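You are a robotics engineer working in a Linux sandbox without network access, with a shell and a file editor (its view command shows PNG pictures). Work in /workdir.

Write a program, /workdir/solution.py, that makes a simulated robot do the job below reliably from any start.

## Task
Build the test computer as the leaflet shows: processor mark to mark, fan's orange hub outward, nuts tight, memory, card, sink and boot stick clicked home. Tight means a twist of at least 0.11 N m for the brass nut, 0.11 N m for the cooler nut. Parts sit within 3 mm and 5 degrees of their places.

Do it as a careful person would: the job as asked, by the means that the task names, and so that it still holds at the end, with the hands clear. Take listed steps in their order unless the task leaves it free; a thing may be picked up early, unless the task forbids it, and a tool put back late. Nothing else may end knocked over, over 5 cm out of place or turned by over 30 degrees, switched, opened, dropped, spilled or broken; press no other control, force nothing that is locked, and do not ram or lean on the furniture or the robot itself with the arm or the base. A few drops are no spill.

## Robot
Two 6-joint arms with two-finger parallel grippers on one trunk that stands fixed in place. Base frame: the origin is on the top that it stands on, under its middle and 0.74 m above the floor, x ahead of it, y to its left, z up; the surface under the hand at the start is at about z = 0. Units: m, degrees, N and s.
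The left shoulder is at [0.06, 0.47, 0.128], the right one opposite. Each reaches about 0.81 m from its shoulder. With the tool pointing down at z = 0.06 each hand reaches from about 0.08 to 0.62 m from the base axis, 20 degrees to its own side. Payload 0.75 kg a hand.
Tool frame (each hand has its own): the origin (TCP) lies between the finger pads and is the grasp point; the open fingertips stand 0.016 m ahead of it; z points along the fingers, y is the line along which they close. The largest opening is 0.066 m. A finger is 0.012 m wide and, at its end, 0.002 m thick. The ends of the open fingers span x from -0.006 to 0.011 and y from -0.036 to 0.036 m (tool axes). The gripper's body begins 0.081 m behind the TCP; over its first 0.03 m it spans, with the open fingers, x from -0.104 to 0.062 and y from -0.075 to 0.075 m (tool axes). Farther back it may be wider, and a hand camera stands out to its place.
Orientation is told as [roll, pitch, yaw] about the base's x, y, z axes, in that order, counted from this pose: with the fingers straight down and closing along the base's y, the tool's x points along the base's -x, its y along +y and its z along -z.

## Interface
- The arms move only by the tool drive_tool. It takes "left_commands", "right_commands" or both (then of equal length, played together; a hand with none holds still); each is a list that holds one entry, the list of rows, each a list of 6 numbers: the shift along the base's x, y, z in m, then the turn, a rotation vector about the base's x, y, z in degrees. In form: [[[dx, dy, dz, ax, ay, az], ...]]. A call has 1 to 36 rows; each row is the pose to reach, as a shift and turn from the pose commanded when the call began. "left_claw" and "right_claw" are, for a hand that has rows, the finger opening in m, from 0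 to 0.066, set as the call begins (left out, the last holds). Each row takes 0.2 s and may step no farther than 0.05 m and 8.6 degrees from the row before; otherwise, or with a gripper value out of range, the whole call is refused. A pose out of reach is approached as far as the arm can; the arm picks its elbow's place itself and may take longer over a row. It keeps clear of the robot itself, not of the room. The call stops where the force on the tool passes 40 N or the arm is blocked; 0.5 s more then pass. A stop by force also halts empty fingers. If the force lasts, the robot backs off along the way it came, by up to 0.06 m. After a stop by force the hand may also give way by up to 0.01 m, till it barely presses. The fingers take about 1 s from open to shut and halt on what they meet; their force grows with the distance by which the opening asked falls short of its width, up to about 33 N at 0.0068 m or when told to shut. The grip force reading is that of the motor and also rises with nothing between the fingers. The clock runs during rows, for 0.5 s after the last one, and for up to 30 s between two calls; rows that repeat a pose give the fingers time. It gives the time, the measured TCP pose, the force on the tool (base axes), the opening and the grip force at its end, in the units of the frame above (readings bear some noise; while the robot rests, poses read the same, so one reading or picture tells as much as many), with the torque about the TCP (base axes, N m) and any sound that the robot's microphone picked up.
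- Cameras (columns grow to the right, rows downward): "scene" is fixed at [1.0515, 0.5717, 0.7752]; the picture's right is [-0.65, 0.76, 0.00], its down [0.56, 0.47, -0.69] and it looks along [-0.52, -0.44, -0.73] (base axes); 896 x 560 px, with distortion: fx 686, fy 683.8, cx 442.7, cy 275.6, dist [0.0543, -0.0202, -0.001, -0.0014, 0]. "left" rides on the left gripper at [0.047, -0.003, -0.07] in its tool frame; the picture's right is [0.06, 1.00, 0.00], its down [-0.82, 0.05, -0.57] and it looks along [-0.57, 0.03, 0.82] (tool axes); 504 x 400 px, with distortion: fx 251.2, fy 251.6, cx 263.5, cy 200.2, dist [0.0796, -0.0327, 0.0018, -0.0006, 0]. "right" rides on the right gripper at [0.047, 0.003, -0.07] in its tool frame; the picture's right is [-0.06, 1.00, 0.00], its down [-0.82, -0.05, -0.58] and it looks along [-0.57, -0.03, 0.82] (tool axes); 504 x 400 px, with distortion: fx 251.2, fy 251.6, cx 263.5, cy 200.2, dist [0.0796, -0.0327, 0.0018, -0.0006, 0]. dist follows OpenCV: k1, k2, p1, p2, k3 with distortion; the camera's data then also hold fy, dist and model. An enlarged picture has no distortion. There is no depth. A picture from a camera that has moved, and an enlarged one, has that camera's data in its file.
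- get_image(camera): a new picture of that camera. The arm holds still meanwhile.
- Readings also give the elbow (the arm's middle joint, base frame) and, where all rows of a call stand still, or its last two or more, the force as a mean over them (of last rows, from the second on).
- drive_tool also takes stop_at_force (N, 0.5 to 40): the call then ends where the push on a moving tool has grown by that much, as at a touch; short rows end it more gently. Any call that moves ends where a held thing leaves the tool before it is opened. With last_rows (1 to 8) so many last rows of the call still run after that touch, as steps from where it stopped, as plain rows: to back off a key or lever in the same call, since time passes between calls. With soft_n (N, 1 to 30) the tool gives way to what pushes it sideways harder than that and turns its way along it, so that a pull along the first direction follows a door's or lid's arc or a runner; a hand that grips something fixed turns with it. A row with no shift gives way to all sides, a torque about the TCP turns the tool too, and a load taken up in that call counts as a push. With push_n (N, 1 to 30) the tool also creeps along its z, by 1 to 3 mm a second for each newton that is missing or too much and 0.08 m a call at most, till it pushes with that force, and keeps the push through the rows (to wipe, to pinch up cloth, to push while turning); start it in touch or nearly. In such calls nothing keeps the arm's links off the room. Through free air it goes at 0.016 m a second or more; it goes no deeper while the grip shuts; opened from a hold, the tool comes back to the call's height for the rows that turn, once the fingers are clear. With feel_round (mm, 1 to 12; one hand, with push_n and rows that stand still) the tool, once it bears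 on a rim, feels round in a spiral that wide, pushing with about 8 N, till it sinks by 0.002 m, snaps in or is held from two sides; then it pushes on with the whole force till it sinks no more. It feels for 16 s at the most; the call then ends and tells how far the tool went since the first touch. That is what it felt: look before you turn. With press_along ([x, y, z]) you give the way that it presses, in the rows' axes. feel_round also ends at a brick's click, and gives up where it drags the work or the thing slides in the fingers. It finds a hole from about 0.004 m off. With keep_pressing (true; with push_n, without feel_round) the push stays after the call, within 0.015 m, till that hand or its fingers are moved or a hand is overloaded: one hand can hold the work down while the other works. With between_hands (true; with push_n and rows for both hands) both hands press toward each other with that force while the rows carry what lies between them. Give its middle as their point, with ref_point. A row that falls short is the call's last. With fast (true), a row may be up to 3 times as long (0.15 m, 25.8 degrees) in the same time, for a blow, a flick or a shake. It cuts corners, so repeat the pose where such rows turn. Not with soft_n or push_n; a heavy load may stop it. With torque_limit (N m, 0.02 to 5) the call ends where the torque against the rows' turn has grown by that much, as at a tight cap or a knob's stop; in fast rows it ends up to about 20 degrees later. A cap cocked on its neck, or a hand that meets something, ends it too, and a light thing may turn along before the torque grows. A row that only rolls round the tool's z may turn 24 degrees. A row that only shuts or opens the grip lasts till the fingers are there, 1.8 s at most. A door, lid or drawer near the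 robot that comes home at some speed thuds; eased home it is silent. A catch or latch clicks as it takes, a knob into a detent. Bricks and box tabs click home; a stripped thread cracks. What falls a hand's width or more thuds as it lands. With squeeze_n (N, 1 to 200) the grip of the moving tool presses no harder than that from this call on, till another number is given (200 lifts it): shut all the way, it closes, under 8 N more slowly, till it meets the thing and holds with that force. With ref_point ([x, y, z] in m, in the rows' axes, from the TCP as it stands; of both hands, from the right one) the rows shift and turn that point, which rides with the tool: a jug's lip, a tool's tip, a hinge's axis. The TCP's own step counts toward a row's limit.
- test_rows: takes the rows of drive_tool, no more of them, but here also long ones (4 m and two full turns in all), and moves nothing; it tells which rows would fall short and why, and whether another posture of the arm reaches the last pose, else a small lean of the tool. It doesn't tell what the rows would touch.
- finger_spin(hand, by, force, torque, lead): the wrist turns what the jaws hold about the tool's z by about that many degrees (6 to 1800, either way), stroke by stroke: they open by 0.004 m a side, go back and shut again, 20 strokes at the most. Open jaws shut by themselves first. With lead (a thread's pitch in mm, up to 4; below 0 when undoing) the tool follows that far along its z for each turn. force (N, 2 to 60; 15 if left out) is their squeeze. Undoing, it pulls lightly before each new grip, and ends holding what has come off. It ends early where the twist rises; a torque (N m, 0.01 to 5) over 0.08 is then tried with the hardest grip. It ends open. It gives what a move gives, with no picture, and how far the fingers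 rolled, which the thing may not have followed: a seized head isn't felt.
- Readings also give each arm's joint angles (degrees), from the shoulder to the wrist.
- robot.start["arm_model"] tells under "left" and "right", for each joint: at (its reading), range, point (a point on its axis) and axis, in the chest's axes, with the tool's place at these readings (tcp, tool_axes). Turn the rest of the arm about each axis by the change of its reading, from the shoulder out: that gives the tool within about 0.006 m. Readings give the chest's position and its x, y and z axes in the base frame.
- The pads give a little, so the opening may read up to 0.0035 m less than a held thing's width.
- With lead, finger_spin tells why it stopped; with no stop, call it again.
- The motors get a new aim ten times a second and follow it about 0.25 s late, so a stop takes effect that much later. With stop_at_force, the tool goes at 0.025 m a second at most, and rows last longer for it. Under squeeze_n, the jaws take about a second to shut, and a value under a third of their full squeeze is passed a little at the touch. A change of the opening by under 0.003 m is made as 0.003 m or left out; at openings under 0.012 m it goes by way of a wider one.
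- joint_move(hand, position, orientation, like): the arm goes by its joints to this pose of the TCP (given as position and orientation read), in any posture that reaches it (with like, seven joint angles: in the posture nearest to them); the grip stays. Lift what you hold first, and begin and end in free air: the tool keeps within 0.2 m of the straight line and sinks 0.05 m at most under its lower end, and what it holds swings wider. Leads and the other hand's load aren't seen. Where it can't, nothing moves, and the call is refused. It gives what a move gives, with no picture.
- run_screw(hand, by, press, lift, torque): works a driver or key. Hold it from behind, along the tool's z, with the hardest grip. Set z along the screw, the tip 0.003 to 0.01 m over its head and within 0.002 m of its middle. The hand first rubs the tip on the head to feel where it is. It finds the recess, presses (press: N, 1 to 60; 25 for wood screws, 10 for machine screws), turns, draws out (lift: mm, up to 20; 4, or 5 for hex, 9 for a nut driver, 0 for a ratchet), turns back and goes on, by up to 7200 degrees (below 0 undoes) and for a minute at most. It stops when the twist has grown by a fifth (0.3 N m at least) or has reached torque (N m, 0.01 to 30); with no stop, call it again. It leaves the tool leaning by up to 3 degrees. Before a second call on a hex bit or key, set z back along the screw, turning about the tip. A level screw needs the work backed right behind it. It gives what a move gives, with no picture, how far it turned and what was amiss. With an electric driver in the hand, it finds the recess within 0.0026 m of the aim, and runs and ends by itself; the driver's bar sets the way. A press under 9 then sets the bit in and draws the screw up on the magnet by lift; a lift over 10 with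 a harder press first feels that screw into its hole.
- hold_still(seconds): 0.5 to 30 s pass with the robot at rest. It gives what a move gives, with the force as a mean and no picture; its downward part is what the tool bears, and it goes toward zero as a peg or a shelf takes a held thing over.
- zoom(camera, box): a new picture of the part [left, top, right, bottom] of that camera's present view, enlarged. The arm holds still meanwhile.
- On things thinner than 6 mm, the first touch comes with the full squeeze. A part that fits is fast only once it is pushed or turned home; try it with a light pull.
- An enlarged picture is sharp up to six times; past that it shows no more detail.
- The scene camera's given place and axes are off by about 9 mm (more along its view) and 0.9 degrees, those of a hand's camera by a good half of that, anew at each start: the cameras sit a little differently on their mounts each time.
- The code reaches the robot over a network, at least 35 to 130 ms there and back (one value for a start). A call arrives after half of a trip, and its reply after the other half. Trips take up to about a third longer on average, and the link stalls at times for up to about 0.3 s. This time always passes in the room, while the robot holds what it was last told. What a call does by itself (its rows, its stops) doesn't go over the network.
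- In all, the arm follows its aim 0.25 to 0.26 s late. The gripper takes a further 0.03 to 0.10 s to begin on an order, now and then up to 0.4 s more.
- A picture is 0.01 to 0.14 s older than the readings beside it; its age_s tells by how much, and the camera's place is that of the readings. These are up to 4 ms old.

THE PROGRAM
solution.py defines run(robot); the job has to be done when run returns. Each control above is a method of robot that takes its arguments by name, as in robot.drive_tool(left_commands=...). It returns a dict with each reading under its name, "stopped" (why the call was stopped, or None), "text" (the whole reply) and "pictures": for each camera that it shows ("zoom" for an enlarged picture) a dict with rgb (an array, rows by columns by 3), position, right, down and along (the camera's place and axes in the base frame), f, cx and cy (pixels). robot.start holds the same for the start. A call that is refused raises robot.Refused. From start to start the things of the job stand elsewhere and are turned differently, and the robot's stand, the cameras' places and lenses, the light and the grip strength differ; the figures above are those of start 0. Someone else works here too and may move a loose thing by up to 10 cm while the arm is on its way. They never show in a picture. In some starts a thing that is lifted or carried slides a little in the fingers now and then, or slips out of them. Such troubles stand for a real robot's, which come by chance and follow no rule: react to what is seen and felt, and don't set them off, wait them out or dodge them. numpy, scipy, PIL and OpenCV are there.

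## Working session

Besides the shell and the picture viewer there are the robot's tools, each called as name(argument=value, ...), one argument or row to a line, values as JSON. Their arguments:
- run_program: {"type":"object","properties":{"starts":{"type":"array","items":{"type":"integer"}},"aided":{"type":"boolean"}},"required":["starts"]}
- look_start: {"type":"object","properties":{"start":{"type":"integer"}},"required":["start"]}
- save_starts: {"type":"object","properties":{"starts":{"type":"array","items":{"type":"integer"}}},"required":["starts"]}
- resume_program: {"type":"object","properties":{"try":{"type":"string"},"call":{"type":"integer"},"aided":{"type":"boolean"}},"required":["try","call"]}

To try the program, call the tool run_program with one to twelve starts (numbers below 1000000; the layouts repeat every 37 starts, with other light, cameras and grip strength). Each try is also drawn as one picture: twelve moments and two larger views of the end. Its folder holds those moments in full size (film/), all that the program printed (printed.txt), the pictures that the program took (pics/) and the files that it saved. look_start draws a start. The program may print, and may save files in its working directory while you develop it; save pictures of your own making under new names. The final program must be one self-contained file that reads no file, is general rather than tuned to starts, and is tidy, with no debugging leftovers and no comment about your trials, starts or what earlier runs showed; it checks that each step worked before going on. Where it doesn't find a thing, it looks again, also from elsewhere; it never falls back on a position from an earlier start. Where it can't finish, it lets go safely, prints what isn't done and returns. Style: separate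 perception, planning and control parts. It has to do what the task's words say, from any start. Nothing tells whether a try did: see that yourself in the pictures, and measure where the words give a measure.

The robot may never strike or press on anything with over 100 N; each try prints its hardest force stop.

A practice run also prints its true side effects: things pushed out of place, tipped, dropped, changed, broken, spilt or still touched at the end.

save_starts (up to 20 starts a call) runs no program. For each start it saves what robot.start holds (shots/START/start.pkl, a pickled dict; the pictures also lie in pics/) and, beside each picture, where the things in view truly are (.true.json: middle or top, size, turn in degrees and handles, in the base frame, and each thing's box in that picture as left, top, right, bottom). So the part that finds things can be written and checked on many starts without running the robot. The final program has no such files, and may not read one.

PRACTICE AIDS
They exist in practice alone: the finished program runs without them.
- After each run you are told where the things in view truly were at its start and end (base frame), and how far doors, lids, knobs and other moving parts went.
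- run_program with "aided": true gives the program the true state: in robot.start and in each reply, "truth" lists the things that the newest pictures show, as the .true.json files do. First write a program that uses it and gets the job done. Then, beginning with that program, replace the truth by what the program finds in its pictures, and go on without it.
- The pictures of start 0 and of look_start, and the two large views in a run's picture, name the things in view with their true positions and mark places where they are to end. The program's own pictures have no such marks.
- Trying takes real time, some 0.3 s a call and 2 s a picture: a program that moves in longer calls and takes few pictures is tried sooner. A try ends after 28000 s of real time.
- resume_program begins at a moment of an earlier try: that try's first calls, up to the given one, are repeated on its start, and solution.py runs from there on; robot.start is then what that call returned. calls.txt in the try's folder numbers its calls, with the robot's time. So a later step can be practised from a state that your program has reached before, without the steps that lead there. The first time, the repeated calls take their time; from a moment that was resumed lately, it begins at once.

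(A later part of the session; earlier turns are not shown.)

```bash
cd /workdir; cat src/g_planning.py
```

```text
# ======================================================================================
# Planning: which hand takes a part how, and by which way the arm goes
# ======================================================================================

USABLE_STRETCH = 0.597
TAKING, LEAVING = 3 * MM, 2.5 * MM
BOARD_SPOTS = ((-54, 25, 0), (-54, -5, 0), (-54, 55, 0), (-54, 80, 0), (60, 12, 0), (-10, -66, 0), (-15, 60, 0))
PEDESTALS = ((5, 101.8, 31), (-12, 101.8, 31), (22, 101.8, 31))
PULLS = np.array([[-30, -21, 0], [-31, 17, 0]]) * MM
ASIDE_XS, ASIDE_YS = (-230, -175, -60, 40), (170, 300, 400, 500)
PLATE_SPOTS = ((-25, 125, 12), (-70, 135, 12), (-20, 105, 12))


class Trouble(Exception):
    """A step didn't work out."""


class NoRoute(Trouble):
    """No grasp brings a part from where it is to its seat."""


def posture_cost(arm, tools):
    """How awkward tool poses are for an arm; infinite where it can't take them."""
    joints, stretch = arm.joints_for(tools)
    cost = 0.09 / np.maximum(FULL_STRETCH + 0.005 - stretch, 0.001) + 0.5 * (joints[..., 3] / (90 * DEG)) ** 2
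    cost += (np.maximum(38 * DEG - joints[..., 4], 0) / (12 * DEG)) ** 2 + 0.3 * (joints[..., 5] / (150 * DEG)) ** 4
    return np.where((stretch < USABLE_STRETCH) & ((joints > JOINT_LOW) & (joints < JOINT_HIGH)).all(axis=-1), cost, np.inf)


def lean_cost(tools):
    """Hands and cameras that look straight down work best."""
    sight = 0.82 * tools[..., 2, 2] - 0.57 * tools[..., 2, 0]
    lean, slant = (np.arccos(np.clip(-cosine, -1, 1)) for cosine in (tools[..., 2, 2], sight))
    return (lean / (30 * DEG)) ** 2 + 0.5 * (slant / (60 * DEG)) ** 2


def closeness_cost(bodies, obstacles, least, ample):
    free = gap(skin(bodies), obstacles, ample)
    if free < max(0.5 * least - 1.2 * MM, -0.2 * MM):
        return np.inf
    return 2 * ((ample - free) / (ample - least)) ** 2 + 2 * max(least - free, 0) / MM


def hand_cost(tool, opening, obstacles, leeway=0.0):
    """How cramped a hand is among obstacles, if the fingertips want some more leeway; infinite where it touches one."""
    bodies = hand_bodies(tool, opening)
    cost = closeness_cost(bodies[2:], obstacles, 2 * MM, 12 * MM)
    return cost if cost == np.inf else cost + 0.5 * closeness_cost(bodies[:2], obstacles, 0.3 * MM + leeway, 2.5 * MM + leeway)


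def repeat_cost(arm, tools):
    """Tool poses like those that an arm has tried in vain are shunned, the more so the oftener it has."""
    count = sum((np.linalg.norm(tools[..., :3, 3] - tried[:3, 3], axis=-1) < 8 * MM)
                & (np.abs(tools[..., :3, 1] @ tried[:3, 1]) > 0.94) for tried in arm.tried)
    return np.maximum(2 * count - 1, 0) ** 2


def link_cost(arm, tool, obstacles):
    """How close an arm's links come to the obstacles other than the first, which is the table."""
    return closeness_cost(list(zip(LINKS, arm.links_at(arm.joints_for(tool)[0]))), obstacles[1:], 10 * MM, 30 * MM)


@dataclass
class Stance:
    """An arm with a grasp on a part that stands at a place."""
    arm: Arm
    grasp: np.ndarray
    width: float
    place: np.ndarray
    cost: float

    @property
    def tool(self):
        return self.place @ self.grasp


def roomy_opening(world, part, stance, tools=None):
    """A comfortable opening for fingers in a stance, or as near to it as the things round them allow."""
    obstacles = world.obstacles([part]) + [(part.shape, stance.place)]
    for margin in np.array([7, 5.5, 4]) * MM:
        opening = opened(stance.width, margin + 2.5 * MM)
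        hands = [body for tool in ([stance.tool] if tools is None else tools)
                 for height in (0, 0.012) for body in hand_bodies(raised(height)(tool), opening)]
        if gap(skin(hands), obstacles, MM) > 0.15 * MM:
            return opened(stance.width, margin)
    return opened(stance.width, TAKING)


def pivot_cost(kind, places, tools):
    """How hard a part's weight tries to swing it about the line between the pads."""
    lever = places[..., :3, :3] @ kind.middle + places[..., :3, 3] - tools[..., :3, :3] @ PAD - tools[..., :3, 3]
    return (kind.weight * (np.cross(lever, Z) * tools[..., :3, 1]).sum(axis=-1) / 0.03) ** 2


class Access:
    """What each of some grasps costs one arm, at the best of some places of the part and through moves from there."""

    def __init__(self, arm, kind, grasps, places, moves, obstacles, margin):
        self.arm, self.kind, self.grasps, self.places = arm, kind, grasps, np.array(places)
        self.obstacles, self.margin, self.known = obstacles, margin, {}
        self.tools = np.array([[move(place) @ grasps.tools for move in moves] for place in places])
        self.rough = posture_cost(arm, self.tools).max(axis=1) + lean_cost(self.tools[:, 0])
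        self.rough += pivot_cost(kind, self.places[:, None], self.tools[:, 0]) + grasps.costs / 2
        self.rough += repeat_cost(arm, self.tools[:, 0])
        self.leeway = 1.6 * MM if kind.screws and margin == TAKING else 0.0

    @property
    def least(self):
        return self.rough.min(axis=0)

    def only(self, place):
        result = copy(self)
        result.places, result.tools, result.rough = (each[[place]] for each in (self.places, self.tools, self.rough))
        return result

    def crowding(self, place, index):
        tools = self.tools[place, :, index]
        key = fingerprint(tools[0])
            opening = opened(self.grasps.widths[index], self.margin)
            cost = 0.0 if self.grasps.free(index, self.kind.shape) else np.inf
            for tool in tools:
                cost = cost if cost == np.inf else max(cost, hand_cost(tool, opening, self.obstacles, self.leeway))
            if cost < np.inf:
                shut = hand_bodies(tools[0], self.grasps.widths[index])[:2]
                cost = max(cost, 0.5 * closeness_cost(shut, self.obstacles, 0.3 * MM, 2.5 * MM))
                cost += link_cost(self.arm, tools[0], self.obstacles)
            self.known[key] = cost

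    def stance(self, index):
        best, cost = 0, np.inf
        for place in np.argsort(self.rough[:, index]):
            if self.rough[place, index] >= cost:
                break
            total = self.rough[place, index] + self.crowding(place, index)
            if total < cost:
                best, cost = place, total
        return Stance(self.arm, self.grasps.tools[index], self.grasps.widths[index], self.places[best], cost)


class Anyhow:
    """Stands in for an Access where an arm only holds a part for a while, so that its grasp has to suit no place."""

    def __init__(self, arm, kind, obstacles):
        self.arm, self.kind, self.grasps, self.obstacles = arm, kind, kind.grasps, obstacles
        self.least = kind.grasps.costs / 2

    def stance(self, index):
        cost = self.least[index] if self.grasps.free(index, self.kind.shape) else np.inf
        return Stance(self.arm, self.grasps.tools[index], self.grasps.widths[index], None, cost)


@dataclass
class Route:
    """A part's way to its seat: stances for taking and leaving it in turn. Hands may meet in the air."""
    stances: list
    extra: float = 0.0
    in_air: bool = False

    @property
    def cost(self):
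        return sum(stance.cost for stance in self.stances) + self.extra


NO_ROUTE = Route([], 60.0)


def cheaper(*routes):
    return min(routes, key=lambda route: route.cost)


def direct_route(take, leave, best):
    """One grasp that serves at both ends, if that beats the best route so far."""
    first = take.least
    bounds = first + leave.least
    for rank, index in enumerate(np.argsort(bounds)):
        if bounds[index] >= best.cost * (0.92 - rank / 1500 if best.stances else 1):
            break
        end = leave.stance(index)
        if end.cost + first[index] < best.cost:
            best = cheaper(best, Route([take.stance(index), end]))
    return best


def set_down_route(take, drop, lift, leave, best, extra=3.0):
    """The part is set down at one of the places that drop and lift share, and taken anew."""
    second = (lift.rough + leave.least).min(axis=1)
    bounds = (take.least + drop.rough).min(axis=1) + second + extra
    for rank, place in enumerate(np.argsort(bounds)[:30]):
        if bounds[place] >= (0.85 - 0.02 * rank * bool(best.stances)) * best.cost:
            break
        there = direct_route(take, drop.only(place), Route([], best.cost - second[place] - extra))
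        if there.stances:
            onward = direct_route(lift.only(place), leave, Route([], best.cost - there.cost - extra))
            if onward.stances:
                best = Route(there.stances + onward.stances, extra)
    return best


def backed(tool, distance):
    return tool @ shift(-Z * distance)


def clash_cost(shape, giving, taking, room=TAKING):
    """How close two hands come to each other as one takes a part over and the other draws back."""
    cost = 0.0
    for backs in ((0, 0), (0, 0.018), (0.018, 0), (0, 0.04), (0.04, 0)):
        first, second = (hand_bodies(backed(stance.grasp, back), opened(stance.width, margin))
                         for stance, back, margin in zip((giving, taking), backs, (LEAVING, room)))
        if gap(skin(first + second, 2), [(shape, at())], MM) < MM:
            return np.inf
        cost = max(cost, closeness_cost(first[2:], second, 7 * MM, 20 * MM) + closeness_cost(first[:2], second, 3 * MM, 10 * MM))
        if cost == np.inf:
            break
    return cost


def meeting_opening(shape, giving, taking):
    """The widest opening of the taking hand that brings the hands hardly closer to each other."""
    least = clash_cost(shape, giving, taking)
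    margins = (margin for margin in np.array([9, 7, 5]) * MM if clash_cost(shape, giving, taking, margin) < least + 1)
    return opened(taking.width, next(margins, TAKING))


def meeting(world, kind, giving, taking, obstacles):
    """Stances of the two hands at the best place in the air for passing a part."""
    across = unit(giving.grasp[:3, 2] - taking.grasp[:3, 2])
    middle = (giving.grasp[:3, 3] + taking.grasp[:3, 3]) / 2
    ahead = -Y * giving.arm.side
    lined = Rotation.align_vectors([ahead], [across])[0].as_matrix()
    turns = [rot(Z * yaw * DEG) @ rot(X * tip * DEG) @ rot(ahead * roll * DEG) @ lined
             for yaw, tip, roll in product((-20, 0, 20), (-25, 0, 25), range(0, 360, 20))]
    spots = list(product((0.34, 0.42), (-0.08, 0, 0.08), (0.23, 0.29)))
    places = world.stand.pose @ np.array([shift(spot) @ pose(turn) @ shift(-middle) for spot in spots for turn in turns])
    costs = np.zeros((2, len(places)))
    for cost, stance in zip(costs, (giving, taking)):
        tools = places @ stance.grasp
        cost += np.maximum(posture_cost(stance.arm, tools), posture_cost(stance.arm, backed(tools, 0.05)))
        cost += 0.05 * lean_cost(tools) + pivot_cost(kind, places, tools)
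    for index in np.argsort(costs.sum(axis=0))[:25]:
        if costs[:, index].sum() == np.inf:
            break
        pair = [Stance(stance.arm, stance.grasp, stance.width, places[index], cost)
                for stance, cost in zip((giving, taking), costs[:, index])]
        left, right = (stance.arm.bodies(stance.arm.joints_for(stance.tool)[0]) for stance in pair)
        moving = skin(left + right + [(kind.shape, places[index])], 3)
        if min(gap(moving, obstacles, 0.03), gap(skin(left[-2:], 2), right, 0.03), gap(skin(right[-2:], 2), left, 0.03)) >= 0.03:
            return pair
    return None


def air_route(world, take, leave, best, extra=3.0):
    """The part passes from one hand to the other in the air."""
    def apart(point):
        ends = [access.grasps.tools[:, :3] @ np.r_[point, 1] for access in (take, leave)]
        return np.linalg.norm(ends[0][:, None] - ends[1][None], axis=2)

    palms = apart(-0.1 * Z)
    crossed = np.abs(take.grasps.tools[:, :3, 1] @ leave.grasps.tools[:, :3, 1].T) < 0.2
    crossed &= take.grasps.tools[:, :3, 2] @ leave.grasps.tools[:, :3, 2].T < -0.5
    extras = extra + (np.maximum(0.16 - palms, 0) / 0.03) ** 2
    extras = np.where((palms > 0.1) & (crossed | (apart(PAD) > 0.009)), extras, np.inf)
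    least, stances, effort = (take.least, leave.least), ({}, {}), 0
    bounds = least[0][:, None] + least[1][None] + extras + 3
    while bounds.min() < best.cost - 0.5 and effort < (400 if best.stances else 1500):
        pair = np.unravel_index(bounds.argmin(), bounds.shape)
        fresh = [side for side in (0, 1) if pair[side] not in stances[side]]
        if fresh:
            side, index = fresh[0], pair[fresh[0]]
            stances[side][index] = (take, leave)[side].stance(index)
            (bounds, bounds.T)[side][index] += stances[side][index].cost - least[side][index]
            effort += 0.2
            continue
        bounds[pair], giving, taking = np.inf, stances[0][pair[0]], stances[1][pair[1]]
        route = Route([giving, taking], extras[pair] + clash_cost(take.kind.shape, giving, taking), True)
        effort += 1
        if route.cost + 3 < best.cost - 0.5:
            meet = meeting(world, take.kind, giving, taking, leave.obstacles)
            effort += 15
            if meet:
                route.stances[1:1] = meet
                best = cheaper(best, route)
    return best


def relay_route(world, take, leave):
    """The other hand holds the part for a while, so that the first one can take it anew."""
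    helper = Anyhow(world.other(take.arm), take.kind, leave.obstacles)
    for _ in range(4):
        onward = air_route(world, helper, leave, NO_ROUTE)
        if not onward.stances:
            break
        unlike = np.abs(helper.grasps.tools - onward.stances[0].grasp)
        chosen = copy(helper)
        chosen.least = np.where(unlike.max(axis=(1, 2)) == 0, helper.least, np.inf)
        there = air_route(world, take, chosen, NO_ROUTE)
        if there.stances:
            return Route(there.stances + onward.stances[1:], there.extra + onward.extra, True)
        helper.least = np.where((unlike[:, :3, 3].max(axis=1) < 6 * MM) & (unlike.max(axis=(1, 2)) < 0.4), np.inf, helper.least)
    return NO_ROUTE


def stands_firm(relief, shape, place):
    """Whether a shape is borne on all sides of its middle, even if it is set down a little off."""
    foot = shape.skin[shape.skin[:, 2] < 0.3 * MM] @ place[:3, :3].T
    reaches = foot @ np.array([rot(Z * turn * DEG)[0] for turn in range(0, 360, 30)]).T
    borne = [relief.under(place[:3, 3] + foot + 3 * MM * slip) > place[2, 3] - MM for slip in (X, -X, Y, -Y)]
    return all(each.any() and reaches[each].max(axis=0).min() > 3.5 * MM for each in borne)


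def parking_places(world, part, obstacles):
    """Free places on the board and on the frame's plate where a part may stand for a while; for the card, on its end."""
    if part.kind is CARD:
        on_end = pose(rot(X * 90 * DEG), -Z * part.shape.low[1]) @ shift(-part.kind.middle * [1, 0, 1])
        places = [at(x, y, TRAY_FLOOR, yaw) @ on_end for x, y, yaw in product((-20, 30, 80), (-260, -320, -380), range(0, 360, 30))]
< truncated lines 317-439 >
..., obstacles, margin) for arm in world.arms.values())


def hand_axes(leans):
    """Orientations of a hand that closes along a level line."""
    return [rot(Z * yaw * DEG) @ rot(Y * lean * DEG) @ DOWN for yaw, lean in product(range(0, 360, 15), leans)]


def plan_press(world, part):
    """The stance in which the tips of the shut fingers touch the top of a seated part."""
    crown = np.r_[np.array(part.kind.crown) * MM, 0]
    crown[2] = part.shape.top_near(crown[:2])
    tools = [pose(axes, crown - (TIP @ axes.T)[(TIP @ axes[2]).argmin()]) for axes in hand_axes(np.arange(-45, 46, 10))]
    return stance_at(world, tools, 0, part.pose, [raised(-2 * MM), raised(0.02)], world.obstacles([part]), 0)


def plan_drag(world):
    """How to pull the frame a little nearer to the arms by a standoff: a stance and the move, or None."""
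    x, y = carry(inverse(world.stand.pose), world.frame.pose[:3, 3])[:2]
    if x < 0.43:
        return None
    obstacles = world.obstacles([world.frame]) + [(Shape(world.frame.shape.solids[1:3]), world.frame.pose)]
    for index in (0, 1) if y > 0.015 else (1, 0):
        standoff, move = np.array(STANDOFFS[index]) * MM, PULLS[index] * min((x - 0.41) / 0.033, 1)
        tools = [pose(axes, np.r_[standoff, 0.0205] - axes @ PAD) for axes in hand_axes(np.arange(-40, 41, 10))]
        with suppress(Trouble):
            return stance_at(world, tools, 8.5 * MM, world.frame.pose, [raised(0), partial(np.dot, shift(move))],
                             obstacles, 2 * TAKING), move
    return None


@dataclass
class Swing:
    """A way to turn a part that lies flat about one of its edges: the tool's poses, and the part's before and after."""
    arm: Arm
    tools: np.ndarray
    before: np.ndarray
    after: np.ndarray
    cost: float


def lies_flat(part):
    """Whether a part that is too broad for the fingers lies on its broad side."""
    return part.kind in (FAN, CARD, DRIVE) and abs(part.pose[2, (part.shape.high - part.shape.low).argmin()]) > 0.8


def best_swing(world, part, swings, opening):
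    """Of some swings, the one that is easiest for its arm and leaves the hand the most room."""
    obstacles, best = world.obstacles([part]), None
    for swing in swings:
        smooth = np.abs(np.diff(swing.arm.joints_for(swing.tools)[0], axis=0)).max() < 30 * DEG
        swing.cost += posture_cost(swing.arm, swing.tools).max() if smooth else np.inf
    for swing in sorted(swings, key=lambda swing: swing.cost):
        if swing.cost >= (best.cost if best else 60):
            break
        swing.cost += max(hand_cost(tool, opening, obstacles) + link_cost(swing.arm, tool, obstacles) for tool in swing.tools[::3])
        swing.cost += hand_cost(swing.tools[0], opening, [part.body])
        best = swing if swing.cost < (best.cost if best else 60) else best
    if best is None:
        raise Trouble(f"no room to raise the {part.name}")
    return best


def plan_rearing(world, card):
    """Lift the card by the tab of its bracket until it stands on its far end. At first the pads slip round on the tab."""
    place, swings = card.pose, []
    spin, angles = unit(np.cross(place[:3, 1], Z)), np.linspace(0, np.arccos(place[2, 1]), 13)
    hinge = min(carry(place, np.array([[0, -80, 58], [30, -80, 58]]) * MM), key=lambda corner: corner[2])
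    places = [turn_about(spin * angle, hinge) @ place for angle in angles]
    for arm, (grasp, _), slip in product(world.arms.values(), CARD_TAB.tools(-X * np.sign(place[2, 0])), (35, 50, 65)):
        tools = [turn_about(-spin * min(angle, slip * DEG), carry(each @ grasp, PAD)) @ each @ grasp
                 for angle, each in zip(angles, places)]
        swings.append(Swing(arm, np.array(tools), place, places[-1], slip / 20 + max(lean_cost(np.array(tools))) / 2))
    return best_swing(world, card, swings, NARROWEST)


def plan_tipping(world, part):
    """Push a slab's narrow face forward and up with the shut fingertips until the slab stands on the opposite one."""
    place, half, swings = part.pose, (part.shape.high - part.shape.low) / 2, []
    thin, loose = half.argmin(), world.obstacles([part, world.table])
    up, relief = place[:3, thin] * np.sign(place[2, thin]), Relief(world.bodies([part]), BENCH_LOW, BENCH_HIGH)
    for axis, sign in product({0, 1, 2} - {thin}, (1, -1)):
        ahead = sign * place[:3, axis]
        hinge, touch = part.middle + ahead * half[axis] - up * half[thin], part.middle - ahead * half[axis] + 0.35 * up * half[thin]
        level, angles = unit(ahead * [1, 1, 0]), np.linspace(0, np.arccos(-ahead[2]), 16)
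        moves = [shift(level * 8 * MM * min(angle / (25 * DEG), 1)) @ turn_about(np.cross(up, ahead) * angle, hinge) for angle in angles]
        tips = [touch - 6 * MM * level] + [carry(move, touch + 2 * MM * ahead) for move in moves]
        after = moves[-1] @ place
        foot = carry(after, part.shape.skin)
        ground = relief.under(foot[foot[:, 2] < foot[:, 2].min() + 2 * MM] + 4 * MM * np.array([[level], [-level]]))
        cost = 40 * half[axis] + 6 * (np.ptp(ground) > 2 * MM) + 3 * angles[-1]
        cost += 30 * ((foot[:, :2] < BENCH_LOW) | (foot[:, :2] > BENCH_HIGH)).any()
        cost += 20 * any(gap(carry(move @ place, part.shape.skin), loose, 4 * MM) < 4 * MM for move in moves[5::5])
        for arm, lean, roll in product(world.arms.values(), (25, 35, 45, 55), range(0, 360, 90)):
            along = rot(np.cross(level, Z) * lean * DEG) @ -Z
            across = rot(along * roll * DEG) @ np.cross(level, Z)
            axes = np.c_[np.cross(across, along), across, along]
            tools = [pose(axes, tip - axes @ TIP[(TIP @ axes.T @ level).argmax()] if roll % 180 == 0 else tip - axes @ TIP.mean(axis=0))
                     for tip in tips]
            swings.append(Swing(arm, np.array(tools), place, after, cost + abs(lean - 45) / 10 + 2 * (roll % 180 == 0)))
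    return best_swing(world, part, swings, 0)


def plan_pick(world, part):
    """A stance for taking a part up at all."""
    obstacles = world.obstacles([part])
    return best_stance(take for grasps in (part.kind.grasps, part.kind.lying_grasps(part.pose)) if grasps
                       for take in takings(world, part, grasps, obstacles))


def plan_aside(world, part):
    """A stance for leaving a held part in its holder, or else on a free spot of the table, as upright as may be."""
    arm, obstacles = world.holder(part), world.obstacles(world.family(part))
    choices = [[part.holder]] if part.holder is not None else []
    for _, attitudes in groupby(part.kind.attitudes, lambda axes: round(axes[2, 2])):
        places = [at(x, y * arm.side, yaw=yaw) @ pose(axes, -Z * (part.shape.corners @ axes[2]).min())
                  for axes in attitudes for x, y, yaw in product(ASIDE_XS, ASIDE_YS, (0, 120, 240))
                  if x > -200 or y < 350]
        choices.append([place for place in places
                        if gap(carry(place, part.shape.skin[::4]) + 9 * MM * Z, obstacles, 8 * MM) >= 8 * MM])
    for places in filter(None, choices):
        stance = Access(arm, part.kind, held_grasp(world, part), places, [raised(0), raised(0.03)], obstacles, LEAVING).stance(0)
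        if stance.cost < 30:
            return stance
    raise Trouble(f"no place to put the {part.name} down")


def raised(height):
    return lambda place: shift(Z * height) @ place


def line(arm, start, end, step=15 * MM):
    """Joint angles along a straight line of the tool, without its start."""
    move, turn = difference(start, end)
    count = int(max(np.linalg.norm(move) / step, np.linalg.norm(turn) / (5 * DEG))) + 1
    tools = np.array([between(start, end, (index + 1) / count) for index in range(count)])
    return list(np.clip(arm.joints_for(tools)[0], JOINT_LOW - 4 * DEG, JOINT_HIGH + 4 * DEG))


def stride(start, end):
    """A length for the way between two sets of joint angles, in which turns of the tool count too."""
    move, turn = difference(posture(start).tool, posture(end).tool)
    return max(np.linalg.norm(move), 0.32 * np.linalg.norm(turn), 0.2 * np.abs(end - start).max())


def paced(waypoints, longest, shortest):
    """Points along a path in joint space, closer together near its ends, with their distance from the nearer end."""
    fine = [waypoints[0]]
    for start, end in zip(waypoints, waypoints[1:]):
        count = int(np.abs(end - start).max() / (8 * DEG)) + 1
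        fine += [start + (end - start) * (index + 1) / count for index in range(count)]
    marks = np.cumsum([0] + [stride(start, end) + 1e-9 for start, end in zip(fine, fine[1:])])
    spots = [0.0]
    while spots[-1] < marks[-1]:
        spots.append(spots[-1] + min(longest, shortest + 0.6 * spots[-1], shortest + 0.4 * (marks[-1] - spots[-1])))
    spots = np.array(spots[1:]) * marks[-1] / spots[-1]
    return np.array([np.interp(spots, marks, column) for column in np.transpose(fine)]).T, np.minimum(spots, marks[-1] - spots)


class Router:
    """Finds a way for one arm and its load past the things and the other arm."""
    MARGIN = 14 * MM

    def __init__(self, world, arm, opening):
        load = world.family(arm.tool)
        self.arm = arm
        self.obstacles = world.obstacles(load) + world.other(arm).bodies()
        carried = [(thing.shape, inverse(arm.tool.pose) @ thing.pose) for thing in load]
        self.points = np.concatenate([skin(hand_bodies(at(), opening), 3)] + [
            carry(place, shape.skin[::len(shape.skin) // 700 + 1]) for shape, place in carried])

    def room(self, joints):
        *links, tool = self.arm.links_at(joints)
        return min(gap(carry(tool, self.points), self.obstacles, self.MARGIN),
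                   gap(skin(zip(LINKS, links), 4), self.obstacles[1:], self.MARGIN))

    def shortfall(self, waypoints, least, enough):
        """By how much a path is more cramped than it should be, which near its ends is as much as they are.
        Infinite if it touches something, or falls short by more than enough."""
        worst = 0.0
        for joints, distance in zip(*paced(waypoints, 22 * MM, 8 * MM)):
            wanted = min(self.MARGIN - MM, least - 1.5 * MM + 0.08 * distance)
            short = wanted - self.room(joints)
            if short > min(enough, 2 * MM + 0.6 * max(wanted, 0)):
                return np.inf
            worst = max(worst, short)
        return worst

    def arch(self, start, end, height, outward=False):
        """Straight up to a height, over to the other end, perhaps with the hand held out in between, and straight down."""
        arm = self.arm
        first, last = arm.links_at(start)[2], arm.links_at(end)[2]
        up, over = (shift(Z * max(height - tool[2, 3], 0)) @ tool for tool in (first, last))
        middle = [np.r_[(start[0] + end[0]) / 2, arm.joints_for(rest_pose(arm, 0.45, height))[0][1:]]] if outward else []
        return [start] + line(arm, first, up, 0.03) + middle + line(arm, over, over) + line(arm, over, last, 0.03)[:-1] + [end]

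    def ways(self, start, end, lowest):
        if not lowest:
            yield [start, end]
        for height, outward in product((0.09, 0.14, 0.19, 0.25, 0.32, 0.39), (False, True)):
            if height >= max(lowest, 0.2 * outward):
                yield self.arch(start, end, height, outward)

    def detours(self, start, end):
        """Ways that leave one end, or both, at a slant."""
        random = np.random.default_rng(0)

        def slant(joints):
            tool, way = self.arm.links_at(joints)[2], unit(random.normal(size=3) + 0.7 * Z)
            return [joints] + line(self.arm, tool, shift(way * random.uniform(0.03, 0.13)) @ tool, 0.03)

        for count in range(120):
            out, back = slant(start) if count % 3 != 1 else [start], slant(end) if count % 3 else [end]
            yield out[:-1] + self.arch(out[-1], back[-1], random.uniform(0.2, 0.42), random.random() < 0.5) + back[-2::-1]

    def way(self, start, end, lowest=0.0):
        """The first of some ever higher ways that is free, or else the least cramped, without its start."""
        least = min(self.room(start), self.room(end))
        best, worst = None, self.MARGIN
        for ways, ample in ((self.ways(start, end, lowest), 0), (self.detours(start, end), 4 * MM)):
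            for waypoints in ways:
                shortfall = self.shortfall(waypoints, least, worst)
                if shortfall < worst:
                    best, worst = waypoints, shortfall
                if worst <= ample:
                    break
            if worst <= 6 * MM:
                break
        if best is None:
            raise Trouble(f"no free way for the {self.arm.name} arm")
        note("travel", self.arm.name, len(best), worst / MM) if worst > 0 else None
        return best[1:]


def way_out(world, arm, opening, room):
    """A short straight move to where the hand has some room at an opening. Empty if none is needed, or none is found."""
    now, then = Router(world, arm, arm.opening), Router(world, arm, opening)
    tool, least = arm.tool.pose, min(now.room(arm.joints) - 1.5 * MM, room)
    if then.room(arm.joints) >= room:
        return []
    ways = (Z, unit(Z - tool[:3, 2]), unit(Z + 0.8 * unit(arm.shoulder.pose[:3, 3] - tool[:3, 3])))
    for distance, way in product((0.02, 0.04, 0.07, 0.11, 0.16), ways):
        waypoints = line(arm, tool, shift(way * distance) @ tool)
        if then.room(waypoints[-1]) >= room and min(map(now.room, waypoints)) >= least:
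            return waypoints
    return []


def rest_pose(arm, reach=0.22, height=0.27):
    """The hand in front of its shoulder, out of the other's way and out of the scene camera's sight lines."""
    return arm.shoulder.pose @ pose(rot(Y * -12 * DEG) @ DOWN, [reach, 0.03 * arm.side, height - SHOULDER[2]])


def lookout(world, arm, point, distance, bearing=None):
    """A tool pose from which the arm's camera sees a point past the fingers, if need be from a given side; or None."""
    sight = unit(arm.camera.local[:3, :3] @ [0, -0.33, 1])
    tools, costs = [], []
    for heading, slant, roll in product(np.arange(-180, 180, 30), (0, 20, 40), np.arange(-180, 180, 30)):
        along = rot(Z * heading * DEG) @ rot(Y * -slant * DEG) @ -Z
        turn = np.cross(sight, along)
        axes = rot(along * roll * DEG) @ rot(unit(turn) * np.arccos(sight @ along))
        tools.append(pose(axes, point - distance * along - axes @ arm.camera.local[:3, 3]))
        costs.append((slant / 40) ** 2 if bearing is None else 12 * np.sum((along - bearing) ** 2))
    tools = np.array(tools)
    costs = np.array(costs) + posture_cost(arm, tools) + 0.3 * lean_cost(tools)
    costs += np.abs(arm.joints_for(tools)[0] - arm.joints).max(axis=1) / (120 * DEG)
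    router = Router(world, arm, WIDEST)
    for index in np.argsort(costs)[:40]:
        if costs[index] < np.inf and router.room(arm.joints_for(tools[index])[0]) >= router.MARGIN:
            return tools[index]
    return None
```

```bash
cd /workdir; sed -n 317,440p src/g_planning.py
```

```text
        return [place for place in places if gap(carry(place, part.shape.skin) + 9 * MM * Z, obstacles, 8 * MM) >= 8 * MM]
    bases = [world.frame.pose @ at(*spot) for spot in PLATE_SPOTS]
    if world.board.parent is world.frame:
        spots = BOARD_SPOTS + (PEDESTALS if part.shape.high[2] < 0.02 else ())
        spots += tuple(product((-45, -10, 55), (-66, -35, 20, 50, 68), [0])) if part.kind.screws else ()
        bases += [world.board.pose @ at(*spot) for spot in spots]
    if world.cooler.parent is world.board and part.kind.screws:
        bases.append(world.cooler.pose @ at(z=106.1))
    places = [base @ at(yaw=yaw) for base in bases for yaw in np.arange(0, 360 / len(part.kind.alike), 15)]
    points, relief = part.shape.skin[::len(part.shape.skin) // 500 + 1], Relief(obstacles, BENCH_LOW, BENCH_HIGH)
    return [place for place in places if gap(carry(place, points) + 2.5 * MM * Z, obstacles, 2.4 * MM) >= 2.4 * MM
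            and stands_firm(relief, part.shape, place)]


def held_grasp(world, part):
    return Grasps(inverse(part.local)[None], np.array([world.holder(part).opening + MM]), np.zeros(1), {0: True})


def takings(world, part, grasps, obstacles):
    """Each arm's access to a part where it lies. The fingers may cant one that has play in its holder."""
    cants = (0, -part.kind.play, part.kind.play) if part.kind.play and not part.moved else (0,)
    places = [part.pose @ turn_about(Y * cant * DEG, 3.5 * MM * Z) for cant in cants]
    takes = [Access(arm, part.kind, grasps, places, [raised(0), raised(0.03)], obstacles, TAKING) for arm in world.arms.values()]
    for take in takes:
        take.rough[1:] += 2
    return takes


def plan_route(world, part, seat):
    """The easiest way to bring a part from where it lies, or from the hand that has it, to its seat."""
    kind, obstacles, holder = part.kind, world.obstacles(world.family(part)), world.holder(part)
    parking = cache(lambda: parking_places(world, part, obstacles) if kind.stands or kind is CARD else [])

    def leaving(arm, grasps):
        moves = [raised(kind.let_go * MM), raised((kind.mouth + 10) * MM)]
        return Access(arm, kind, grasps, [seat.pose @ turn for turn in kind.alike], moves, obstacles, LEAVING)

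    def better(best, takes):
        for take in takes:
            best = direct_route(take, leaves[take.arm] if take.grasps is kind.grasps else leaving(take.arm, take.grasps), best)
        for take, leave in sorted(product(takes, leaves.values()), key=lambda pair: pair[0].least.min() + pair[1].least.min()):
            least = take.least.min() + leave.least.min()
            if least + 7 < best.cost and parking():
                drop = Access(take.arm, kind, take.grasps, parking(), [raised(0)], obstacles, LEAVING)
                lift = Access(leave.arm, kind, leave.grasps, parking(), [raised(0)], obstacles, TAKING)
                best = set_down_route(take, drop, lift, leave, best)
            if take.arm is not leave.arm and least + 9 < best.cost:
                best = air_route(world, take, leave, best, 6.0 if kind.stands else 3.0)
        return best

    leaves = {arm: leaving(arm, kind.grasps) for arm in world.arms.values()}
    if holder:
        takes = [Access(holder, kind, held_grasp(world, part), [part.pose], [raised(0)], [], 0)]
        takes[0].rough[:] = 0
    else:
        takes = takings(world, part, kind.grasps, obstacles)
    best = better(NO_ROUTE, takes)
    lying = not holder and part.moved and best.cost > 25 and kind.lying_grasps(part.pose)
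    if lying:
        takes = takings(world, part, lying, obstacles) + takes
        best = better(best, takes[:2])
    for take in takes:
        if best.cost > 45 and take.least.min() + leaves[take.arm].least.min() < 30:
            best = cheaper(best, relay_route(world, take, leaves[take.arm]))
    if not best.stances:
        raise NoRoute(f"no way to bring the {part.name} to its place")
    return best


def plan_stroke(world, nut, seat):
    """The best long clockwise stroke about a seated nut: the stance where it starts, and its angle."""
    step, count = 7.5, 48
    every, obstacles = nut.kind.grasps, world.obstacles([nut])
    chosen = (every.tools[:, 1, 1] > 0.999) & (every.costs < 0.5)
    grasps = Grasps(every.tools[chosen], every.widths[chosen], every.costs[chosen])
    places = [seat.pose @ at(yaw=-step * index) for index in range(count)]
    runs = (np.arange(count)[:, None] + np.arange(25)) % count

    def best_run(costs, jumps):
        worst = np.maximum.accumulate(np.maximum(costs[runs[:, 1:]], costs[:, None]) + jumps[runs[:, :-1]], axis=1)
        scores = worst + 330 / (step * np.arange(1, 25))
        first, length = np.unravel_index(scores.argmin(), scores.shape)
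        return scores.min(), first, step * (length + 1) * DEG

    options = []
    for arm in world.arms.values():
        access = Access(arm, nut.kind, grasps, places, [raised(0)], obstacles, LEAVING)
        joints = arm.joints_for(access.tools[:, 0])[0]
        jumps = np.where(np.abs(np.roll(joints, -1, axis=0) - joints).max(axis=2) > 25 * DEG, np.inf, 0)
        options += [(best_run(access.rough[:, index], jumps[:, index])[0], access, index, jumps[:, index])
                    for index in range(len(grasps.tools))]
    best, angle = Stance(None, None, 0, None, np.inf), 0
    for bound, access, index, jumps in sorted(options, key=lambda option: option[0]):
        if bound >= best.cost:
            break
        costs = [cost + access.crowding(place, index) if cost < best.cost else np.inf
                 for place, cost in enumerate(access.rough[:, index])]
        score, first, length = best_run(np.array(costs), jumps)
        if score < best.cost:
            best, angle = Stance(access.arm, grasps.tools[index], grasps.widths[index], places[first], score), length
    if best.arm is None:
        raise Trouble(f"no room to turn the {nut.name}")
    return best, angle


def best_stance(accesses):
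    best = Stance(None, None, 0, None, np.inf)
    for access in accesses:
        bounds = access.least
        for index in np.argsort(bounds):
            if bounds[index] >= best.cost:
                break
            best = min(best, access.stance(index), key=lambda stance: stance.cost)
    if best.arm is None:
        raise Trouble("no room for the hand")
    return best


def stance_at(world, tools, width, place, moves, obstacles, margin):
    """The best of some tool poses, given relative to a place, for either arm."""
    grasps = Grasps(np.array(tools), np.full(len(tools), width), np.zeros(len(tools)), dict.fromkeys(range(len(tools)), True))
    weightless = replace(COIN, weight=0)
    return best_stance(Access(arm, weightless, grasps, [place], moves, obstacles, margin) for arm in world.arms.values())
```

```bash
cd /workdir; sed -n 1,330p src/i_skills.py
```

```text
# ======================================================================================
# Control: finding, taking, passing, setting in, pressing and screwing
# ======================================================================================

GRIPPED = spread((0.7, 0.4, 0.7), (1.2, 2.0, 1.2))
SLIPPED = spread((0.4, 0.1, 0.4), (0.3, 1.0, 0.3))
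SLID = spread((4, 0.3, 4), (1, 7, 1))
SWUNG = spread((10, 0.3, 10), (1, 22, 1))
LET_GO = spread(0.8, 1.2)
SEATED = spread((0.4, 0.4, 0.15), (0.15, 0.15, 0.4))
THREAD_PITCH = 0.7 * MM
TIGHT_TWIST = 0.08
SLANT = 3 * DEG
BENCH_HALVES = [box((-300, 215), ys, (0, 60), None).corners * MM for ys in ((150, 540), (-520, -150), (-180, 180))]
LOOKOUTS = np.array([(x, y, 0) for x in (-230, -90, 40, 150) for y in range(-480, 481, 160) if x > -200 or abs(y) > 300]) * MM


class Missing(Trouble):
    """A part isn't where it was thought to be."""


def weights_for(kind, seat, height=1.0):
    """How much the shifts and turns of a part matter as it is set in."""
    half = (kind.shape.high - kind.shape.low) / 2
    tilts = np.maximum(0.5 * half[1::-1], 0.036 + 0.6 * kind.mouth * MM)
    spin = 0.008 if len(kind.alike) > 4 else np.clip(half[:2].max(), 0.022, 0.075)
    return np.r_[1, 1, height, tilts, spin + 0.6 * np.linalg.norm(seat.heel)]


def foot_offsets(part, seat):
    """How far the corners of a part's foot are from their places in a seat."""
    corners = part.shape.corners
    foot = np.array([part.kind.middle] if len(part.kind.alike) > 4 else corners[corners[:, 2] < part.kind.middle[2]])
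    return carry(part.pose, foot) - carry(seat.pose, foot)


def clearance(part, seat):
    """How high a part stands above its seat, at the highest corner of its foot."""
    return foot_offsets(part, seat)[:, 2].max()


def heel_of(part):
    """A memory stick that is held near one end goes in with that end first, since a touch on the other would swing it."""
    along = carry(inverse(part.local), PAD)[0]
    return X * np.sign(along) * part.shape.high[0] * (part.kind is MEMORY and abs(along) > 0.022)


class Skills:
    def __init__(self, robot, world, eyes):
        self.world, self.eyes, self.estimate = world, eyes, world.estimate
        self.hands = {arm: Hand(robot, world, arm) for arm in world.arms.values()}

    @property
    def clock(self):
        return max(hand.reply["t"] for hand in self.hands.values())

    def rest(self, arm):
        if np.linalg.norm(arm.tool.pose[:3, 3] - rest_pose(arm)[:3, 3]) > 0.03:
            self.hands[arm].travel(rest_pose(arm))

    def use(self, arm):
        """An arm's hand, once the other arm has made room."""
        self.rest(self.world.other(arm))
        return self.hands[arm]

    def withdraw(self):
        """Lift the hands off whatever they were at."""
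        for hand in self.hands.values():
            with suppress(Trouble):
                if hand.tool[2, 3] < 0.17:
                    hand.slide(raised(0.02)(hand.tool))
                hand.get_clear(0, 12 * MM)

    def holds(self, part):
        arm = self.world.holder(part)
        return arm is not None and self.hands[arm].held_width is not None

    def look_at(self, point, distance, bearing=None, arms=None):
        """Bring a free hand's camera to bear on a point. Tells the hand's name, or None if none gets there."""
        free = [arm for arm in arms or self.hands if self.hands[arm].held_width is None]
        for arm in sorted(free, key=lambda arm: np.linalg.norm(arm.shoulder.pose[:3, 3] - point)):
            tool = lookout(self.world, arm, point, distance, bearing)
            if tool is not None:
                self.use(arm).travel(tool, WIDEST)
                return arm.name
        return None

    def views(self, near, reach):
        """Views of the bench within reach of a point: first the scene camera's, then the hands', the nearest first."""
        def nearest(points):
            return sorted(points, key=lambda point: np.linalg.norm(np.reshape(point, (-1, 3)).mean(axis=0) - near))

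        for arm in self.hands:
            self.rest(arm)
        local = reach < 0.3
        for corners in [near + reach * box((-1, 1), (-1, 1), (0, 0.3), None).corners] if local else nearest(BENCH_HALVES):
            yield "scene", self.eyes.view("scene", corners)
        around = [near + 0.06 * way for way in (0 * X, X, -X, Y, -Y)]
        for point in around if local else nearest(LOOKOUTS):
            camera = self.look_at(point, 0.27)
            if camera:
                yield camera, self.eyes.view(camera)

    def examine(self, part):
        """Look at a part from several sides to learn just how it lies. Tells whether it is really there."""
        sights = [self.eyes.sight_of("scene", part)]
        for side in (1, -1):
            camera = self.look_at(part.middle, 0.14 + 1.2 * part.kind.size, unit(0.2 * X + 0.5 * side * Y - Z))
            if camera:
                sights.insert(0, self.eyes.sight_of(camera, part))
        return self.eyes.locate(part, sights)

    def search(self, part, rounds):
        """Find a part in rounds of (reach from its last place, whether it may have fallen), and others on the way."""
        near, last, ruled_out = part.middle * [1, 1, 0], part.pose, []
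        for reach, fallen in rounds:
            for camera, view in self.views(near, reach):
                self.eyes.measure(view, self.world.table, self.eyes.fixtures(), effort=2)
                sought = [part] if fallen else [each for each in self.world.unknown if each.kind.stands or each is part]
                self.eyes.spot(camera, view, sought, near, reach, fallen, ruled_out)
                if part.known and (not fallen or self.examine(part)):
                    return
                if part.known:
                    ruled_out.append(part.middle)
                    part.known, part.local = False, last
        raise Missing(f"the {part.name} isn't found")

    def orient(self, part):
        """Settle by its colours which way round a part lies whose outline doesn't tell."""
        if self.eyes.tell_apart("scene", part):
            return
        slant = 0.8 if part.shape.high[2] > 0.05 else 0.1
        for side, distance in ((1, 0.19), (-1, 0.19), (1, 0.25), (-1, 0.25)):
            camera = self.look_at(part.middle, distance, unit(side * slant * part.pose[:3, 1] - 0.6 * Z))
            if camera and self.eyes.tell_apart(camera, part):
                return
        print(f"It isn't clear which way round the {part.name} lies.")

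    def in_hand(self, part, doubt):
        """A covariance given at the pads and in the tool's axes, as one of a held part's errors."""
        tool = inverse(part.local)
        return restated(doubt, tool[:3, :3], carry(tool, PAD))

    def tool_for(self, part, place):
        return place @ inverse(part.local)

    def grip(self, hand, part, stance):
        """Shut the fingers on a part. They centre it and square it."""
        before, opening = hand.arm.opening, hand.shut()
        note("grip", part.name, opening / MM, stance.width / MM, hand.reply[hand.name + "_grip_force"])
        if not max(stance.width - 4 * MM, MM) < opening < stance.width + 4 * MM:
            hand.open(before)
            hand.slide(backed(hand.tool, 0.03) if self.world.holder(part) else raised(0.03)(hand.tool))
            raise Missing(f"the fingers missed the {part.name}")
        off = inverse(hand.tool) @ part.pose @ stance.grasp
        step = np.r_[carry(off, PAD) - PAD, rotvec(off)] * [1, 0, 1, 0, 1, 0]
        self.estimate.attach(part, hand.arm.tool, motion(step, PAD) @ inverse(stance.grasp), spread(0, 0))
        self.estimate.loosen(part, self.in_hand(part, GRIPPED))
        hand.load, hand.held_width, part.moved = part.kind.weight, min(opening, stance.width), True

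    def check_held(self, hand, part):
        """See how a part sits in the hand, even if it has slid or swung. One that the fingers hide counts as unmoved."""
        before = part.local
        for camera, slack, effort in ((hand.name, SLIPPED, 2), (hand.name, SLID, 3), ("scene", SLID, 3),
                                      (hand.name, SWUNG, 8), ("scene", SWUNG, 8)):
            if slack is SWUNG:
                hand.shut()
            if self.eyes.inspect(camera, part, None, self.in_hand(part, slack), effort=effort, least=0.45 + 0.007 * effort)[1]:
                if gap(PAD[None], [(part.shape, part.local)], 0.01) < 6 * MM or part.kind is CONTACT_FRAME:
                    return
                self.estimate.attach(part, part.parent, before, spread(0, 0))
                self.estimate.loosen(part, self.in_hand(part, GRIPPED))
        note("UNSEEN in hand", part.name)

    def has_slid(self, part, stance):
        """Whether a part sits in the hand so far from the planned grasp that the plan no longer holds."""
        move, turn = difference(stance.grasp @ shift(PAD), inverse(part.local) @ shift(PAD))
        return np.linalg.norm(move) > 3.5 * MM or np.linalg.norm(turn) > 7 * DEG

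    def straddle(self, hand, part, stance, opening):
        """Bring the open fingers round a part from above. Tips that are to end close over the ground feel for it."""
        grasp, top = inverse(part.pose) @ stance.tool, carry(part.pose, part.shape.corners)[:, 2].max()
        rise = min(max(top - carry(stance.tool, PAD)[2], 0), 0.025) + 8 * MM
        hand.travel(raised(rise + 13 * MM)(stance.tool), opening)
        for attempt in range(3):
            if not any(self.eyes.confirm(camera, part) for camera in (hand.name, "scene")):
                raise Missing(f"the {part.name} isn't where it was")
            target = part.pose @ grasp
            tips = carry(target, np.r_[TIP + Y * opening / 2, TIP - Y * opening / 2])
            grounded = gap(tips - 1.7 * MM * Z, self.world.bodies([part]), MM) < 0
            hand.settle(raised(rise)(target), 1.2 * MM, weights=EVEN * [1, 1, 0.4, 1, 1, 1])
            hand.nudge(raised(MM * (1 + grounded))(target), wary=True)
            if hand.miss(target)[2] > -5.5 * MM:
                left = hand.settle(raised(MM * grounded)(target), 0.6 * MM, carry(target, PAD), tries=3, wary=True)
                if grounded:
                    hand.nudge(raised(-MM)(target), push=-1.5 * Z)
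                note("at grasp", left / MM, grounded, hand.miss(target)[:3] / MM, hand.force)
                if hand.miss(target)[2] > -(2.2 + 0.5 * attempt) * MM:
                    return
            note("BLOCKED", hand.miss(target)[:3] / MM, hand.force)
            hand.nudge(raised(rise + 10 * MM)(target))
        raise Missing(f"the fingers don't get round the {part.name}")

    def take(self, part, stance):
        hand = self.use(stance.arm)
        stance.arm.tried.append(stance.tool)
        self.straddle(hand, part, stance, roomy_opening(self.world, part, stance))
        part.haunts.append(part.pose)
        perched = part.kind.screws and self.world.table.shape.top_near(part.middle[:2]) > (TRAY_FLOOR + 2) * MM
        self.grip(hand, part, stance)
        if perched:
            self.tug(hand, part)
        hand.slide(raised(0.03)(hand.tool))
        self.check_held(hand, part)
        note("taken", hand.force, hand.arm.opening / MM, dd(inverse(stance.grasp), part.local))

    def tug(self, hand, part):
        """Try with a light pull whether a gripped part comes off the tray's wall on which it sits."""
        start, target = hand.tool, raised(7 * MM)(hand.tool)
        hand.slide(target, free=False)
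        note("tug", hand.miss(target)[:3] / MM, hand.force)
        if hand.miss(target)[2] > 5 * MM and hand.force[2] < -7:
            hand.nudge(start, wary=True)
            self.let_go(hand, part, self.world.table, hand.held_width)
            raise Trouble(f"the {part.name} is wedged fast on the tray")

    def stand_up(self, part):
        """Turn a part that lies on its broad side onto a narrow one, from where the fingers can take it."""
        swing = (plan_rearing if part.kind is CARD else plan_tipping)(self.world, part)
        note("SWING", swing.arm.name, swing.cost, dd(at(), swing.before), dd(at(), swing.after), swing.tools[0][:3, 2], swing.tools[-1][:3, 2])
        hand, start = self.use(swing.arm), inverse(swing.before) @ swing.tools[0]
        if part.kind is CARD:
            self.straddle(hand, part, Stance(swing.arm, start, 0, swing.before, 0), opened(0, 8 * MM))
            hand.shut()
        else:
            hand.travel(raised(0.03)(swing.tools[0]), 0)
            if not self.eyes.confirm(hand.name, part):
                raise Missing(f"the {part.name} isn't where it was")
            hand.settle(part.pose @ start, 0.8 * MM, wary=True)
        change = part.pose @ inverse(swing.before)
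        tools, after = change @ swing.tools, change @ swing.after
        part.haunts += [part.pose, after]
        hand.follow(hand.arm.joints_for(tools[1:])[0], longest=10 * MM, shortest=5 * MM, free=False)
        hand.nudge(tools[-1], push=-Z)
        note("swung", hand.miss(tools[-1])[:3] / MM, hand.force, hand.arm.opening / MM)
        self.estimate.attach(part, self.world.table, after, ASTRAY)
        self.part_with(hand, part, opened(0, 12 * MM) if part.kind is CARD else 0)
        if not self.examine(part):
            raise Missing(f"the {part.name} doesn't stand")

    def pass_over(self, part, giving, taking):
        """One hand holds a part out and the other takes it."""
        giver, taker = self.use(giving.arm), self.hands[taking.arm]
        giver.travel(self.tool_for(part, giving.place))
        self.check_held(giver, part)
        taker.travel(backed(part.pose @ taking.grasp, 0.04), meeting_opening(part.shape, giving, taking))
        for _ in range(3):
            for distance in (0.02, 0.0):
                self.eyes.inspect(taker.name, part, None, effort=2)
                target = backed(part.pose @ taking.grasp, distance)
                left = taker.settle(target, 0.8 * MM, carry(target, PAD), tries=3, wary=True)
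                note("meet", left / MM, taker.arm.opening / MM, taker.force, giver.force)
            if left < 2.5 * MM:
                break
            taker.nudge(backed(target, 0.025))
            self.check_held(giver, part)
            self.eyes.inspect("scene", part, None, effort=2)
        else:
            taker.slide(backed(taker.tool, 0.03))
            raise Trouble(f"the hands don't meet at the {part.name}")
        self.grip(taker, part, taking)
        giver.open(opened(giving.width, LEAVING))
        giver.slide(backed(giver.tool, 0.05))
        self.check_held(taker, part)
        note("passed", dd(inverse(taking.grasp), part.local))

    def offset(self, part, seat):
        """How far a part's foot is from its seat."""
        return carry(part.pose, seat.heel) - carry(seat.pose, seat.heel)

    def sight(self, hand, part, seat, cameras=2, slack=SLIPPED):
        """Look from the hand and from the scene camera how a held part stands to its seat."""
        self.estimate.loosen(self.world.frame, JOSTLED)
        self.estimate.loosen(part, self.in_hand(part, slack))
        seen = np.array([self.eyes.inspect(camera, part, seat.base, places=[seat.pose], effort=1 if slack is SLIPPED else 3)
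                         for camera in (hand.name, "scene")[:cameras]])
        if not seen[:, 1].any():
            self.check_held(hand, part)
        note("sight", seen.ravel() * 1, dd(seat.pose, part.pose))
        return seen[:, 0].any()

    def lower(self, hand, part, seat, height, force, aside=np.zeros(3), sideways=0.0):
        """Go down to a height above the seat, or press with a force on what is met before. Tells the offset reached."""
        target = self.tool_for(part, shift(aside + Z * height) @ seat.pose)
        focus = carry(part.pose, np.array(part.kind.focus) * MM + seat.heel)
        hand.nudge(target, focus, weights_for(part.kind, seat), unit(aside) * sideways - Z * force)
        note("lower", height / MM, force, aside[:2] / MM, sideways, dd(seat.pose, part.pose), hand.force)
        return self.offset(part, seat)

    def hover(self, hand, part, seat, height, aside=np.zeros(3), tolerance=0.5 * MM):
        place = shift(aside + Z * height) @ seat.pose
        focus = carry(place, np.array(part.kind.focus) * MM + seat.heel)
        return hand.settle(self.tool_for(part, place), tolerance, focus, weights_for(part.kind, seat, 0.3), 3)

    def part_with(self, hand, part, opening):
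        """Open the fingers and lift them clear of a part."""
        hand.open(opening)
        above = carry(part.pose, part.shape.corners)[:, 2].max() - carry(hand.tool, TIP)[:, 2].min()
        hand.slide(raised(np.clip(above + 0.012, 0.028, 0.05))(hand.tool))

    def let_go(self, hand, part, base, width):
        stance = Stance(hand.arm, inverse(part.local), width, part.pose, 0)
        self.estimate.attach(part, base, inverse(base.pose) @ part.pose, LET_GO)
        self.part_with(hand, part, roomy_opening(self.world, part, stance))

    def set_down(self, part, stance, base, height=14 * MM):
        """Leave a held part on something for a while."""
        hand, seat = self.use(stance.arm), Seat(base, inverse(base.pose) @ stance.place)
        hand.travel(self.tool_for(part, raised(height)(seat.pose)))
        self.sight(hand, part, seat, 1)
        self.hover(hand, part, seat, height - 11 * MM, tolerance=MM)
        part.haunts.append(seat.pose)
        for _ in range(3):
            if self.lower(hand, part, seat, -0.5 * MM, 1.5)[2] < 1.5 * MM:
                break
        self.let_go(hand, part, base, stance.width)
        if seat.local[2, 2] > 0.99:
            self.estimate.attach(part, base, upright(part.local, seat.local), LET_GO)

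    def park(self, part, stance):
```

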